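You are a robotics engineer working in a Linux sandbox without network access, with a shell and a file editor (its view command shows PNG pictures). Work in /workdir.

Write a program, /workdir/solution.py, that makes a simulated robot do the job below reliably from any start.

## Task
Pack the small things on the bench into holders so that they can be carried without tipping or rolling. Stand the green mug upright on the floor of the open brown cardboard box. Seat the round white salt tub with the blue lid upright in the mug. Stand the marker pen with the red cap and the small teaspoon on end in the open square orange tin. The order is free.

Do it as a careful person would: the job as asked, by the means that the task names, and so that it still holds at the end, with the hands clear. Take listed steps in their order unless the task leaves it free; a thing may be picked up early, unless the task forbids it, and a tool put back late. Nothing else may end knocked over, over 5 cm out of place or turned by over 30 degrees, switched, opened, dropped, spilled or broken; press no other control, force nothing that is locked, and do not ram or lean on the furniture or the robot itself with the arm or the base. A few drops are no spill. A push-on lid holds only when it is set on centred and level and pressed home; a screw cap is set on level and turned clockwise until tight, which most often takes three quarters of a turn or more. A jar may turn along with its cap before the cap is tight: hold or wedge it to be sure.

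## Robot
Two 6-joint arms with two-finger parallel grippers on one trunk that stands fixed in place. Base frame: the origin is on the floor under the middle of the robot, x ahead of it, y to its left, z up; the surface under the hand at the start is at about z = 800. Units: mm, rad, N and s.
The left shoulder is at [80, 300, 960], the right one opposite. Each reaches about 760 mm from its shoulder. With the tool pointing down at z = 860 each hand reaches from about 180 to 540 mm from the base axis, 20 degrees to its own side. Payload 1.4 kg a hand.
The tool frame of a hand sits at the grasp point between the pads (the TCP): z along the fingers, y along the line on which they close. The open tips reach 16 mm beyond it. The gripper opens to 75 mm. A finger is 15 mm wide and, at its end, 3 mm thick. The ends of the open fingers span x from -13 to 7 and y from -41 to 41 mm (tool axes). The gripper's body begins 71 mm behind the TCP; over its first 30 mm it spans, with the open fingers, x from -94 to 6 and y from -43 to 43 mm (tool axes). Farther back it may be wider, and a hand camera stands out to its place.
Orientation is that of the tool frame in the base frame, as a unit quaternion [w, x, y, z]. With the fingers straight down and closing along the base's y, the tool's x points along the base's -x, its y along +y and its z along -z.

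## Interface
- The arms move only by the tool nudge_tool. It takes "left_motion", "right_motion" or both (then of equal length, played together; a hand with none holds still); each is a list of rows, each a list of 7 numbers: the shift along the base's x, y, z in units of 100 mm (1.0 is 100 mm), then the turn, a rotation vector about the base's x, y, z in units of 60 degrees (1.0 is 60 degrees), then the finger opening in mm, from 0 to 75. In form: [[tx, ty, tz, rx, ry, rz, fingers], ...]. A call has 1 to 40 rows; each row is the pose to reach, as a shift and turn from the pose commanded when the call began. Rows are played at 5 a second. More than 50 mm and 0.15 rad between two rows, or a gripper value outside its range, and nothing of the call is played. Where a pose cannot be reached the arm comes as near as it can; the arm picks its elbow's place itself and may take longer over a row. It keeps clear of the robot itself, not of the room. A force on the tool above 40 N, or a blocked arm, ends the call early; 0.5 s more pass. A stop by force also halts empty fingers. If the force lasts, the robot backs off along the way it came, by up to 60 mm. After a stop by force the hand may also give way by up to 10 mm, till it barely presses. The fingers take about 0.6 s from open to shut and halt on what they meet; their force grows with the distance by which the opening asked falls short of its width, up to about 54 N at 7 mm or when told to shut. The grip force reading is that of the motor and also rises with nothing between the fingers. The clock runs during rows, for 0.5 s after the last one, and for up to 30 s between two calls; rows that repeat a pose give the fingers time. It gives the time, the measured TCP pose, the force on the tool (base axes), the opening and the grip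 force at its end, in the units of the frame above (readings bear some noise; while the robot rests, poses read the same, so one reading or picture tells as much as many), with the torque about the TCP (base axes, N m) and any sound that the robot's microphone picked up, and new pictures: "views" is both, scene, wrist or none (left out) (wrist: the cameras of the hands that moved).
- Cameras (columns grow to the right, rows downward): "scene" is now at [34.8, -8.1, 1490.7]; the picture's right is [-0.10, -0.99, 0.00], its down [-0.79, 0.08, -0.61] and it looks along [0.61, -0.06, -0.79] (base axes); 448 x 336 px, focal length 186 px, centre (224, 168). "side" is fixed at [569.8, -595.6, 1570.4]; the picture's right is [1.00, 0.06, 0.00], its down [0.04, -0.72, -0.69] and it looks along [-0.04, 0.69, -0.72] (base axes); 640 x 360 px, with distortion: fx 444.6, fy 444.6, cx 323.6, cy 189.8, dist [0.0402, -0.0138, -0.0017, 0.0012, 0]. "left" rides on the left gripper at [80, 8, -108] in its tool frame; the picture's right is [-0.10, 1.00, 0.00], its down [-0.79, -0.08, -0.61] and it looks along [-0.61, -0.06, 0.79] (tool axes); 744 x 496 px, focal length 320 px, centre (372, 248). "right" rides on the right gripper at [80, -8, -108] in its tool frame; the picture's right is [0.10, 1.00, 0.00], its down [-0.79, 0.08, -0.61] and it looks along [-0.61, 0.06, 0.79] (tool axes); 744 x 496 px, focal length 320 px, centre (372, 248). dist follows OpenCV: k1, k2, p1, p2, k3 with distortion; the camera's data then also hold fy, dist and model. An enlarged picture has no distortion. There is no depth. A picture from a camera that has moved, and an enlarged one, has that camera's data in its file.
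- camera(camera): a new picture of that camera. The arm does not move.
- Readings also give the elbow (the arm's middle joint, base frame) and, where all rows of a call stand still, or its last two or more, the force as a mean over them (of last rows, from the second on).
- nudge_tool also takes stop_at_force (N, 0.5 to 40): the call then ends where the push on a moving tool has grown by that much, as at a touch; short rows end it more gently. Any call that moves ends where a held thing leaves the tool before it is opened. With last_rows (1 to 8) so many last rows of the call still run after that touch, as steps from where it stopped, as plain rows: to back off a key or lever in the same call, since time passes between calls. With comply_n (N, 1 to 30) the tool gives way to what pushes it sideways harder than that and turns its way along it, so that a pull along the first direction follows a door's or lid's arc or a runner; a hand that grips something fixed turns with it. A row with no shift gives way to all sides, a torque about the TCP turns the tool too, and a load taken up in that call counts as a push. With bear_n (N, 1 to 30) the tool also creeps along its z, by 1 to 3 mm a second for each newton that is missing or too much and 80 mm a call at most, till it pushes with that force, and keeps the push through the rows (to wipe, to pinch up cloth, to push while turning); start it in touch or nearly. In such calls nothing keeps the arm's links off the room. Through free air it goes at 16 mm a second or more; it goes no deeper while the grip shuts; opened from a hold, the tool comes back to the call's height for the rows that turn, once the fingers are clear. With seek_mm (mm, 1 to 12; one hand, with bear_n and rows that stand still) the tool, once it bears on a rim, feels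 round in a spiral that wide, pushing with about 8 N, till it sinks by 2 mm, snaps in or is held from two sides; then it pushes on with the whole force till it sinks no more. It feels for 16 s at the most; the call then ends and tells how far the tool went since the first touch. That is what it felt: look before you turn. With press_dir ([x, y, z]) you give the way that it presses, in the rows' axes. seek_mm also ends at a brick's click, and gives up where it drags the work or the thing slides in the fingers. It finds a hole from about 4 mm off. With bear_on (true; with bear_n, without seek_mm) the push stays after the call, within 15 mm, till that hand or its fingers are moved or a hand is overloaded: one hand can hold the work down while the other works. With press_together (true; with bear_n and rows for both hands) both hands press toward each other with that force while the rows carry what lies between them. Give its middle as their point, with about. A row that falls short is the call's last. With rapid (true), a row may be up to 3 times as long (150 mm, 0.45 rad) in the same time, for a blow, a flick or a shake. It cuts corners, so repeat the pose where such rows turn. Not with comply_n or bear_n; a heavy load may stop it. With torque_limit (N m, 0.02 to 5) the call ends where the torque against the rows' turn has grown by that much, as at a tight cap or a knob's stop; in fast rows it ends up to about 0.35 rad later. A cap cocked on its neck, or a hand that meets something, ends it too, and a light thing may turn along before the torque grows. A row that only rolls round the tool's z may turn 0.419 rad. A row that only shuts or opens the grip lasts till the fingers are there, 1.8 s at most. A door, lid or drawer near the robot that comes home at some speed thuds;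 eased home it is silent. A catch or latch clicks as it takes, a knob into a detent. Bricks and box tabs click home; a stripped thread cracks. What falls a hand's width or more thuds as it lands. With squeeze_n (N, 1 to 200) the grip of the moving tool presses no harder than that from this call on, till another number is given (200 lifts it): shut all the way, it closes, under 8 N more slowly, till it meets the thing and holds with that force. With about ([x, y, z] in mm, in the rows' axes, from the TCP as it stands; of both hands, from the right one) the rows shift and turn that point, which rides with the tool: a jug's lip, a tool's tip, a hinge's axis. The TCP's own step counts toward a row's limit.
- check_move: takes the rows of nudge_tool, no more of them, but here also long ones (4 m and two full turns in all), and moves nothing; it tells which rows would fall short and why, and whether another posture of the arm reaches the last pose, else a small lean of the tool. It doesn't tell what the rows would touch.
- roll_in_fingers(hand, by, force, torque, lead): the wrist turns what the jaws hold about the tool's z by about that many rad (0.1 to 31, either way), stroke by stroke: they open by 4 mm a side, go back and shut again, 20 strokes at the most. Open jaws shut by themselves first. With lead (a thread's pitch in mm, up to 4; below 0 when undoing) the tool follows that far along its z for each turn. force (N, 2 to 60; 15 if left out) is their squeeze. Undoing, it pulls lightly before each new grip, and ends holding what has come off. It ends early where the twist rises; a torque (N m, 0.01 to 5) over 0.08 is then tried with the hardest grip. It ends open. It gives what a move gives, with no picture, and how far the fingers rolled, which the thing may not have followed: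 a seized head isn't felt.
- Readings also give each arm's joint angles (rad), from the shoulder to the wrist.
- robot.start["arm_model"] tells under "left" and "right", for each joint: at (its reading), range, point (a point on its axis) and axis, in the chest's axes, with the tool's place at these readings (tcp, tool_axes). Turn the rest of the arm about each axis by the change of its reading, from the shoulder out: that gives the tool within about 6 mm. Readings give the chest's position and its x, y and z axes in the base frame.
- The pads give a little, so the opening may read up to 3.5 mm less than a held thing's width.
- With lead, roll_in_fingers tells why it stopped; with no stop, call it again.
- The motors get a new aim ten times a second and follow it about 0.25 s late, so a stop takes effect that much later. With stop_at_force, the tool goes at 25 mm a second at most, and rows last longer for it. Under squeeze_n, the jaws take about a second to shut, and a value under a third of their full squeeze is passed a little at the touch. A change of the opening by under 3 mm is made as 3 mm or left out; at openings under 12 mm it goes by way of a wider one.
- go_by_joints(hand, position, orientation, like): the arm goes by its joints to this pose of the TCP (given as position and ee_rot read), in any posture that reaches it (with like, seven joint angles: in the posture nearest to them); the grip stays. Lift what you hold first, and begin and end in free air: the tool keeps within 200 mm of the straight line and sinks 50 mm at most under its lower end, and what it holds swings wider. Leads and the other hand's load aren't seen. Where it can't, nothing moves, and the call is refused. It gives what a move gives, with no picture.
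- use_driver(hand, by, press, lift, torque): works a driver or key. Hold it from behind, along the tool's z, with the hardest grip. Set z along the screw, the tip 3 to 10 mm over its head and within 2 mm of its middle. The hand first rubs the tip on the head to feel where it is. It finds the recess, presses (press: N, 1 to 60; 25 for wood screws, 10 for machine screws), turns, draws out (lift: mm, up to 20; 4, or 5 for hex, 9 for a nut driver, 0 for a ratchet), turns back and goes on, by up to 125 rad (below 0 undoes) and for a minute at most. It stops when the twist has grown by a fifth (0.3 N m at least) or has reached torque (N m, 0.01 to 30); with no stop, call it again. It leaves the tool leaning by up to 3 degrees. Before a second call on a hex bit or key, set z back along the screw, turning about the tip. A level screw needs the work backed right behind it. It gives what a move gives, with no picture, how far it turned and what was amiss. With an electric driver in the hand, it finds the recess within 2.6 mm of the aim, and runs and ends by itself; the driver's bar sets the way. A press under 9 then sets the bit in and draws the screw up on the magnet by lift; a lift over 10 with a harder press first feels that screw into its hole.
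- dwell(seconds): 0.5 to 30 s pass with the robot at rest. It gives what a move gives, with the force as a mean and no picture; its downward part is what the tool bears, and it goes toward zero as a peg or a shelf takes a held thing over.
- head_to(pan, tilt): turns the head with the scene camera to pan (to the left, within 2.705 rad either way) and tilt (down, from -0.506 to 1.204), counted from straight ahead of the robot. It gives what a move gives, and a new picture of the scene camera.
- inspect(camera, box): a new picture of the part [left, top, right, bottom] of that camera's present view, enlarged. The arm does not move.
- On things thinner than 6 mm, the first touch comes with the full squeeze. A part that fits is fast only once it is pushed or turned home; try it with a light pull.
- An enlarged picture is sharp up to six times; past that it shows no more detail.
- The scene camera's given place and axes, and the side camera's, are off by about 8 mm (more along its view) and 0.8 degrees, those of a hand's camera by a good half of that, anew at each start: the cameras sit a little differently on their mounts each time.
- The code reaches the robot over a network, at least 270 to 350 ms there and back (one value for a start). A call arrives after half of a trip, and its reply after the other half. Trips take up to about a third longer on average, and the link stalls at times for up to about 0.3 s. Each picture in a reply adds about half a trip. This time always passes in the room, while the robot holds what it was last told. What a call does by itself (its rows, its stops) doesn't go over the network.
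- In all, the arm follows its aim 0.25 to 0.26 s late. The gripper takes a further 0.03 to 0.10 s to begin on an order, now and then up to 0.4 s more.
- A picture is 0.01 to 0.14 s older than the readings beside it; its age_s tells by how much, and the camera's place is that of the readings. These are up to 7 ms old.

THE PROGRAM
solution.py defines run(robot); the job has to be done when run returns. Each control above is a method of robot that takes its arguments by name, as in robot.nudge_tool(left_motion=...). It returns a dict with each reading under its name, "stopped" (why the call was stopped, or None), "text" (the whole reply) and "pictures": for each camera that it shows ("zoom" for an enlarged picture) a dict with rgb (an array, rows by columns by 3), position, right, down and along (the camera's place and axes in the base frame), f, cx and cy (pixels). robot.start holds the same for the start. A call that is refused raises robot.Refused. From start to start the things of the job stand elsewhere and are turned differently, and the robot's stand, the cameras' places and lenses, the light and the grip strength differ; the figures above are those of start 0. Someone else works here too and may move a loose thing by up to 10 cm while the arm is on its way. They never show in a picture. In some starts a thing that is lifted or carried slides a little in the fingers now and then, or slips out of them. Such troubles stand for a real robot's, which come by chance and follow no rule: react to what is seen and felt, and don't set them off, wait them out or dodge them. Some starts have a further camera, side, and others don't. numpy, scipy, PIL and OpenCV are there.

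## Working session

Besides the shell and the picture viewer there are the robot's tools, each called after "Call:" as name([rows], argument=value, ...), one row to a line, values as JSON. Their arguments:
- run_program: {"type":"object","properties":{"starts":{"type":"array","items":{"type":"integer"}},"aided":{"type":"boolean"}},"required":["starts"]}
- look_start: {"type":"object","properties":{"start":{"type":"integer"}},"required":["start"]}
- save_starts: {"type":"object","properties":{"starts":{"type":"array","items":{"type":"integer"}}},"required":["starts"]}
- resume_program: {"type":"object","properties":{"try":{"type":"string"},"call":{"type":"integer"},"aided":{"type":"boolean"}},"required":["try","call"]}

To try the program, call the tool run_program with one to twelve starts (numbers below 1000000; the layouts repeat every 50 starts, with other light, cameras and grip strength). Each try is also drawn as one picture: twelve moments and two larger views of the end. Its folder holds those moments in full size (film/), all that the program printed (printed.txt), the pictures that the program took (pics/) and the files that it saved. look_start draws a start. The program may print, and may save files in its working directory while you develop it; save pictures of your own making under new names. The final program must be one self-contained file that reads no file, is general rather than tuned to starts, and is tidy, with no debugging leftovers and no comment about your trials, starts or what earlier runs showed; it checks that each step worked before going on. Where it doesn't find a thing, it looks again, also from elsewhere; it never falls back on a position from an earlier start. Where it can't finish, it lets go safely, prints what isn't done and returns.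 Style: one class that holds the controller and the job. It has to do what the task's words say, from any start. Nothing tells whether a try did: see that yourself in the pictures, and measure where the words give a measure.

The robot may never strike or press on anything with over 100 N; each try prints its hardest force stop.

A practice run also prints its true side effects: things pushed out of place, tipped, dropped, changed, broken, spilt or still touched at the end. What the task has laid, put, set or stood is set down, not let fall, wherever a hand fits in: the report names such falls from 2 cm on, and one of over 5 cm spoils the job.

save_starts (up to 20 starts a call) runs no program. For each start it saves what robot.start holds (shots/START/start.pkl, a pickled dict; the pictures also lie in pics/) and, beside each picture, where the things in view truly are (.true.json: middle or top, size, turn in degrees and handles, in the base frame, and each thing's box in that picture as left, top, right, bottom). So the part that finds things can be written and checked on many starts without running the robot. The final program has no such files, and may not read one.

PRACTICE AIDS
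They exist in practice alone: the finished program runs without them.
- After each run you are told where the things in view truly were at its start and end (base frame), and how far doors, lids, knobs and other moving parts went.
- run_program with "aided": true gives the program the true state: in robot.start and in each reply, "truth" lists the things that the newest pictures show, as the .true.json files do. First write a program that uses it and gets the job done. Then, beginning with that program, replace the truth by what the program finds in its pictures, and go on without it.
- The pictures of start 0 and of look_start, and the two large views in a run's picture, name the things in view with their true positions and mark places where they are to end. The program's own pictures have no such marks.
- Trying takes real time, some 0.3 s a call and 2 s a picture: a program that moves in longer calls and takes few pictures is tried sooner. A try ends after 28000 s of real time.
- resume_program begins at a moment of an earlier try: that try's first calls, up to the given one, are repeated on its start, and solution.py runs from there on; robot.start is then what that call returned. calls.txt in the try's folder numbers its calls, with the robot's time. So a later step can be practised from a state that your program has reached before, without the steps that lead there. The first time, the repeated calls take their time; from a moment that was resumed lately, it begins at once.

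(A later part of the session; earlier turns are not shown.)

View /workdir/runs/053_start46/film.png

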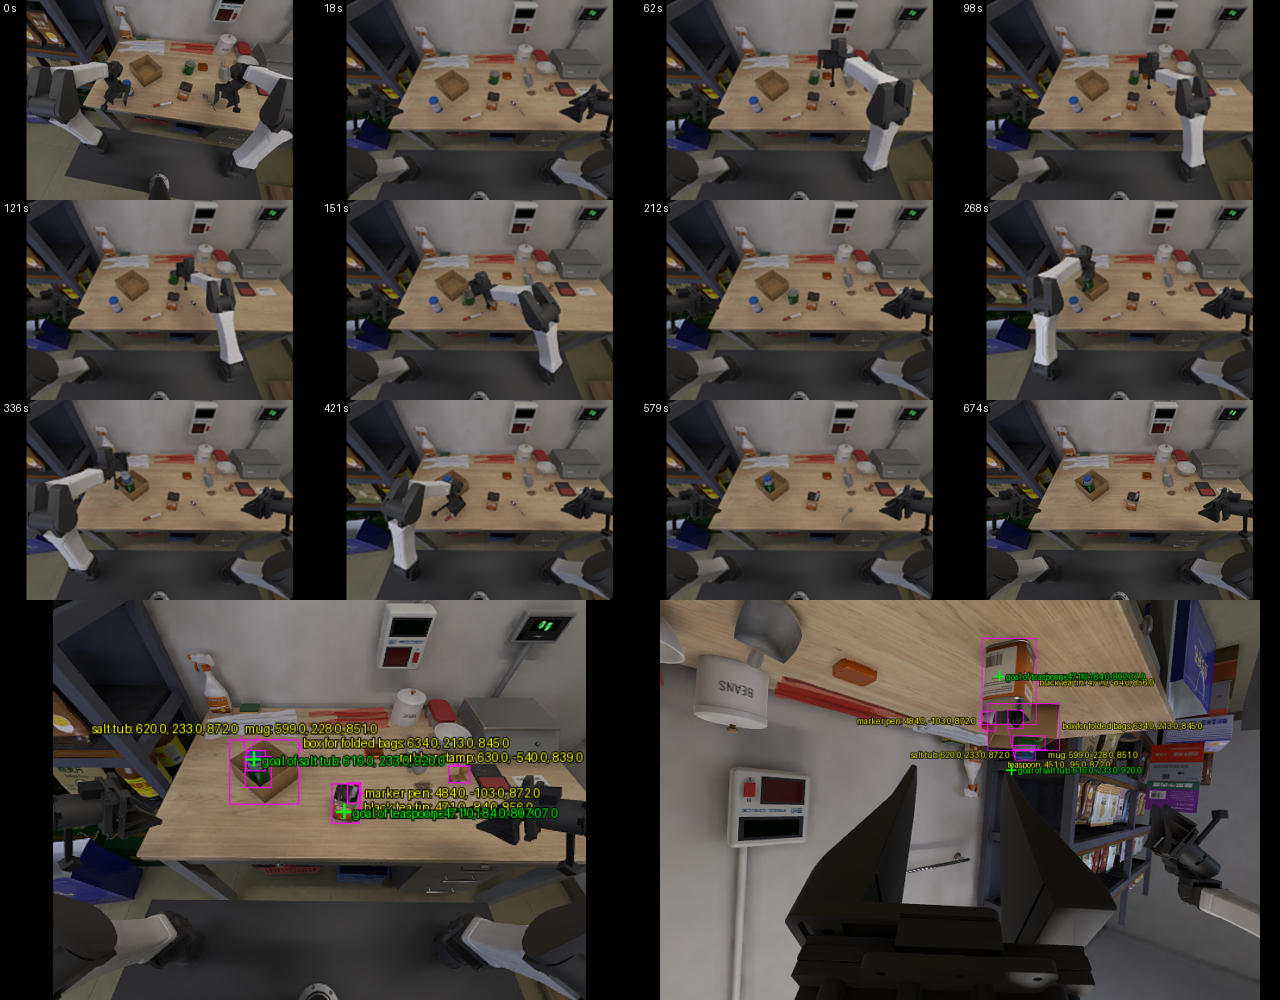

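```bash
cd /workdir; sed -n 120,150p runs/053_start46/calls.txt; ls runs/053_start46/pics | head -150 | tr '\n' ' '; cmp solution.py runs/053_start46/solution.py && echo same
```

```text
120 175.4 s nudge_tool
121 176.5 s nudge_tool
122 177.5 s nudge_tool
123 177.9 s camera
124 179.8 s nudge_tool
125 180.9 s nudge_tool
126 181.9 s nudge_tool
127 182.2 s camera
128 183.5 s nudge_tool
129 184.6 s nudge_tool
130 185.6 s nudge_tool
131 186.7 s nudge_tool
132 187.1 s camera
133 189.4 s nudge_tool
134 190.8 s nudge_tool
135 192.7 s nudge_tool
136 193.7 s nudge_tool
137 194.1 s camera
138 196.1 s nudge_tool
139 199.0 s dwell
140 201.0 s nudge_tool
141 203.3 s nudge_tool
142 206.8 s nudge_tool
143 207.2 s inspect
144 207.8 s inspect
145 208.3 s inspect
146 208.8 s inspect
147 209.5 s inspect
148 210.0 s inspect
149 210.5 s inspect
150 211.0 s inspect
000_left.json 000_left.png 000_right.json 000_right.png 000_scene.json 000_scene.png 000_side.json 000_side.png 007_scene.json 007_scene.png 008_zoom.json 008_zoom.png 009_zoom.json 009_zoom.png 010_zoom.json 010_zoom.png 011_zoom.json 011_zoom.png 012_zoom.json 012_zoom.png 013_zoom.json 013_zoom.png 014_zoom.json 014_zoom.png 015_zoom.json 015_zoom.png 016_zoom.json 016_zoom.png 017_zoom.json 017_zoom.png 019_zoom.json 019_zoom.png 020_zoom.json 020_zoom.png 021_zoom.json 021_zoom.png 022_zoom.json 022_zoom.png 023_zoom.json 023_zoom.png 026_left.json 026_left.png 028_left.json 028_left.png 031_left.json 031_left.png 033_left.json 033_left.png 036_left.json 036_left.png 038_left.json 038_left.png 041_zoom.json 041_zoom.png 044_right.json 044_right.png 046_right.json 046_right.png 049_right.json 049_right.png 051_right.json 051_right.png 054_right.json 054_right.png 056_right.json 056_right.png 059_zoom.json 059_zoom.png 060_zoom.json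 060_zoom.png 062_zoom.json 062_zoom.png 063_zoom.json 063_zoom.png 064_zoom.json 064_zoom.png 065_zoom.json 065_zoom.png 066_zoom.json 066_zoom.png 067_zoom.json 067_zoom.png 068_zoom.json 068_zoom.png 071_right.json 071_right.png 076_right.json 076_right.png 086_right.json 086_right.png 095_right.json 095_right.png 105_right.json 105_right.png 111_zoom.json 111_zoom.png 112_zoom.json 112_zoom.png 113_right.json 113_right.png 130_zoom.json 130_zoom.png 131_zoom.json 131_zoom.png 132_zoom.json 132_zoom.png 133_zoom.json 133_zoom.png 134_zoom.json 134_zoom.png 135_zoom.json 135_zoom.png 136_zoom.json 136_zoom.png 137_zoom.json 137_zoom.png 140_left.json 140_left.png 146_left.json 146_left.png 151_left.json 151_left.png 156_left.json 156_left.png 162_left.json 162_left.png 169_zoom.json 169_zoom.png 170_zoom.json 170_zoom.png 171_zoom.json 171_zoom.png 172_zoom.json 172_zoom.png 173_zoom.json 173_zoom.png 174_zoom.json 174_zoom.png 175_zoom.json 175_zoom.png 176_zoom.json 176_zoom.png 177_zoom.json 177_zoom.png 178_zoom.json 178_zoom.png 180_zoom.json 180_zoom.png 181_zoom.json 181_zoom.png same
```

View /tmp/ends.jpg

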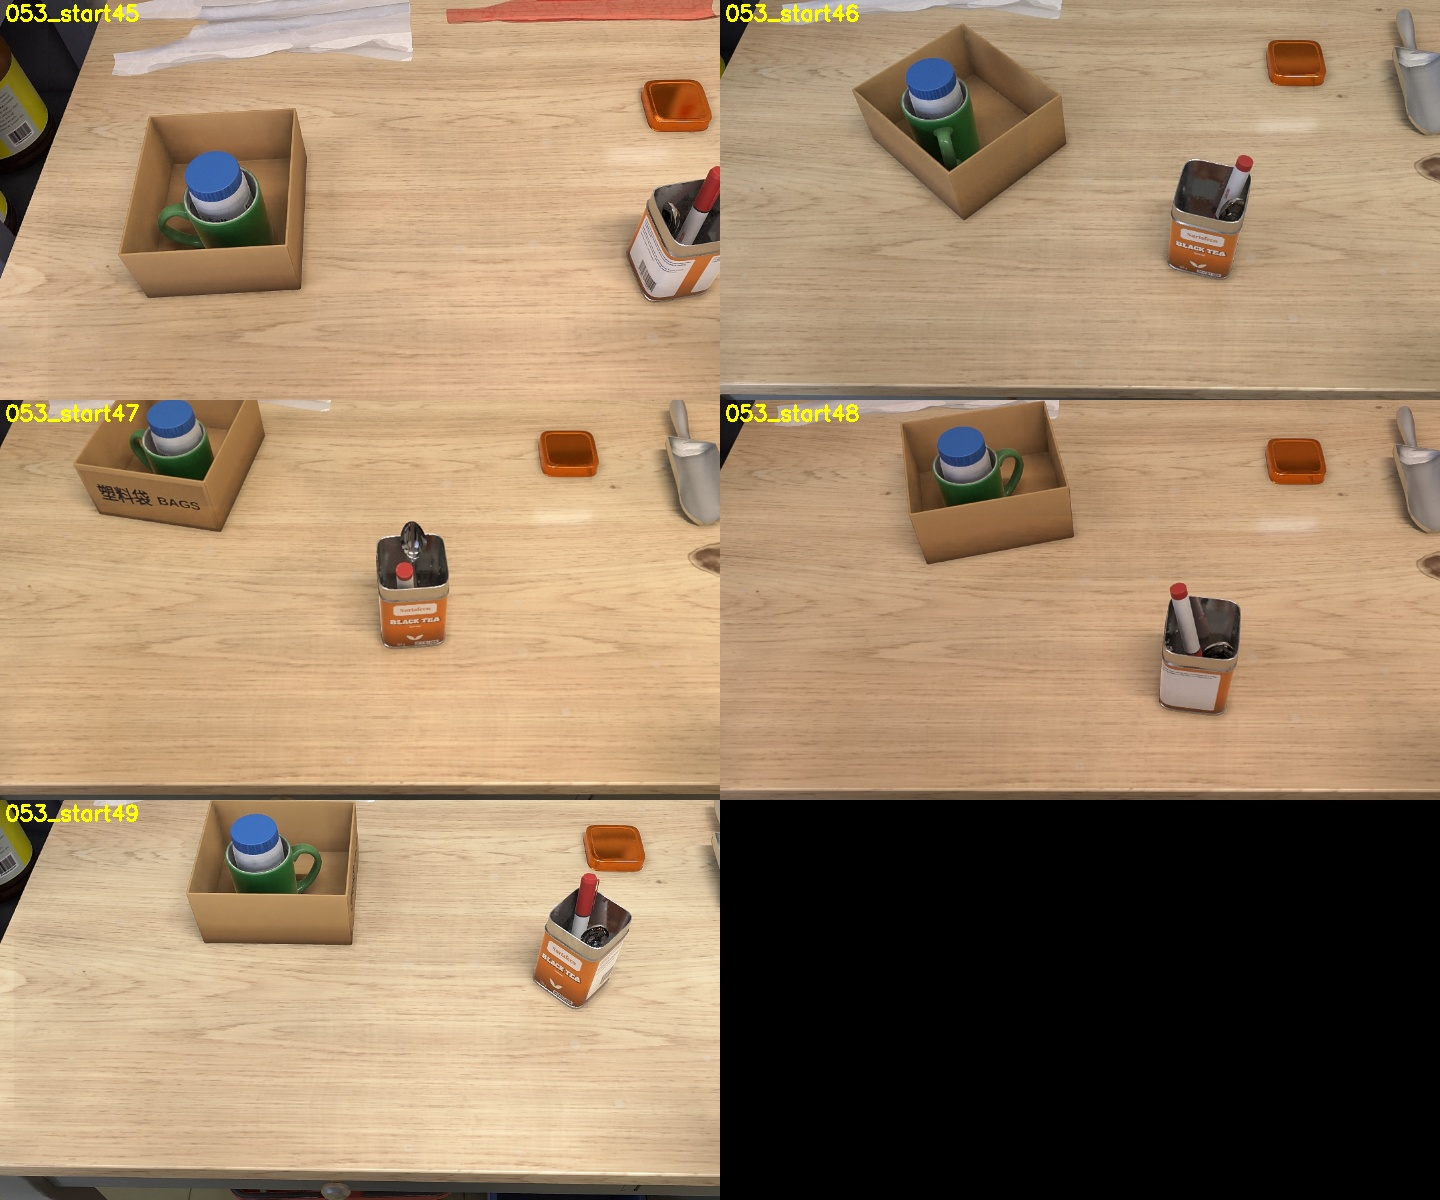

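View /workdir/runs/053_start46/pics/162_left.png

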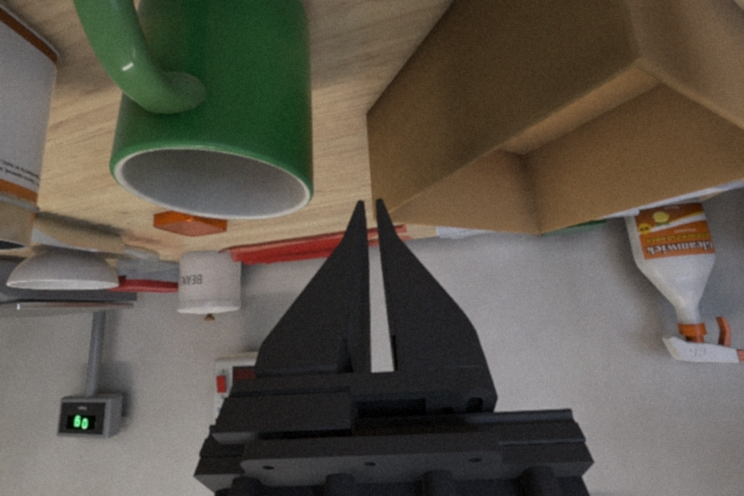

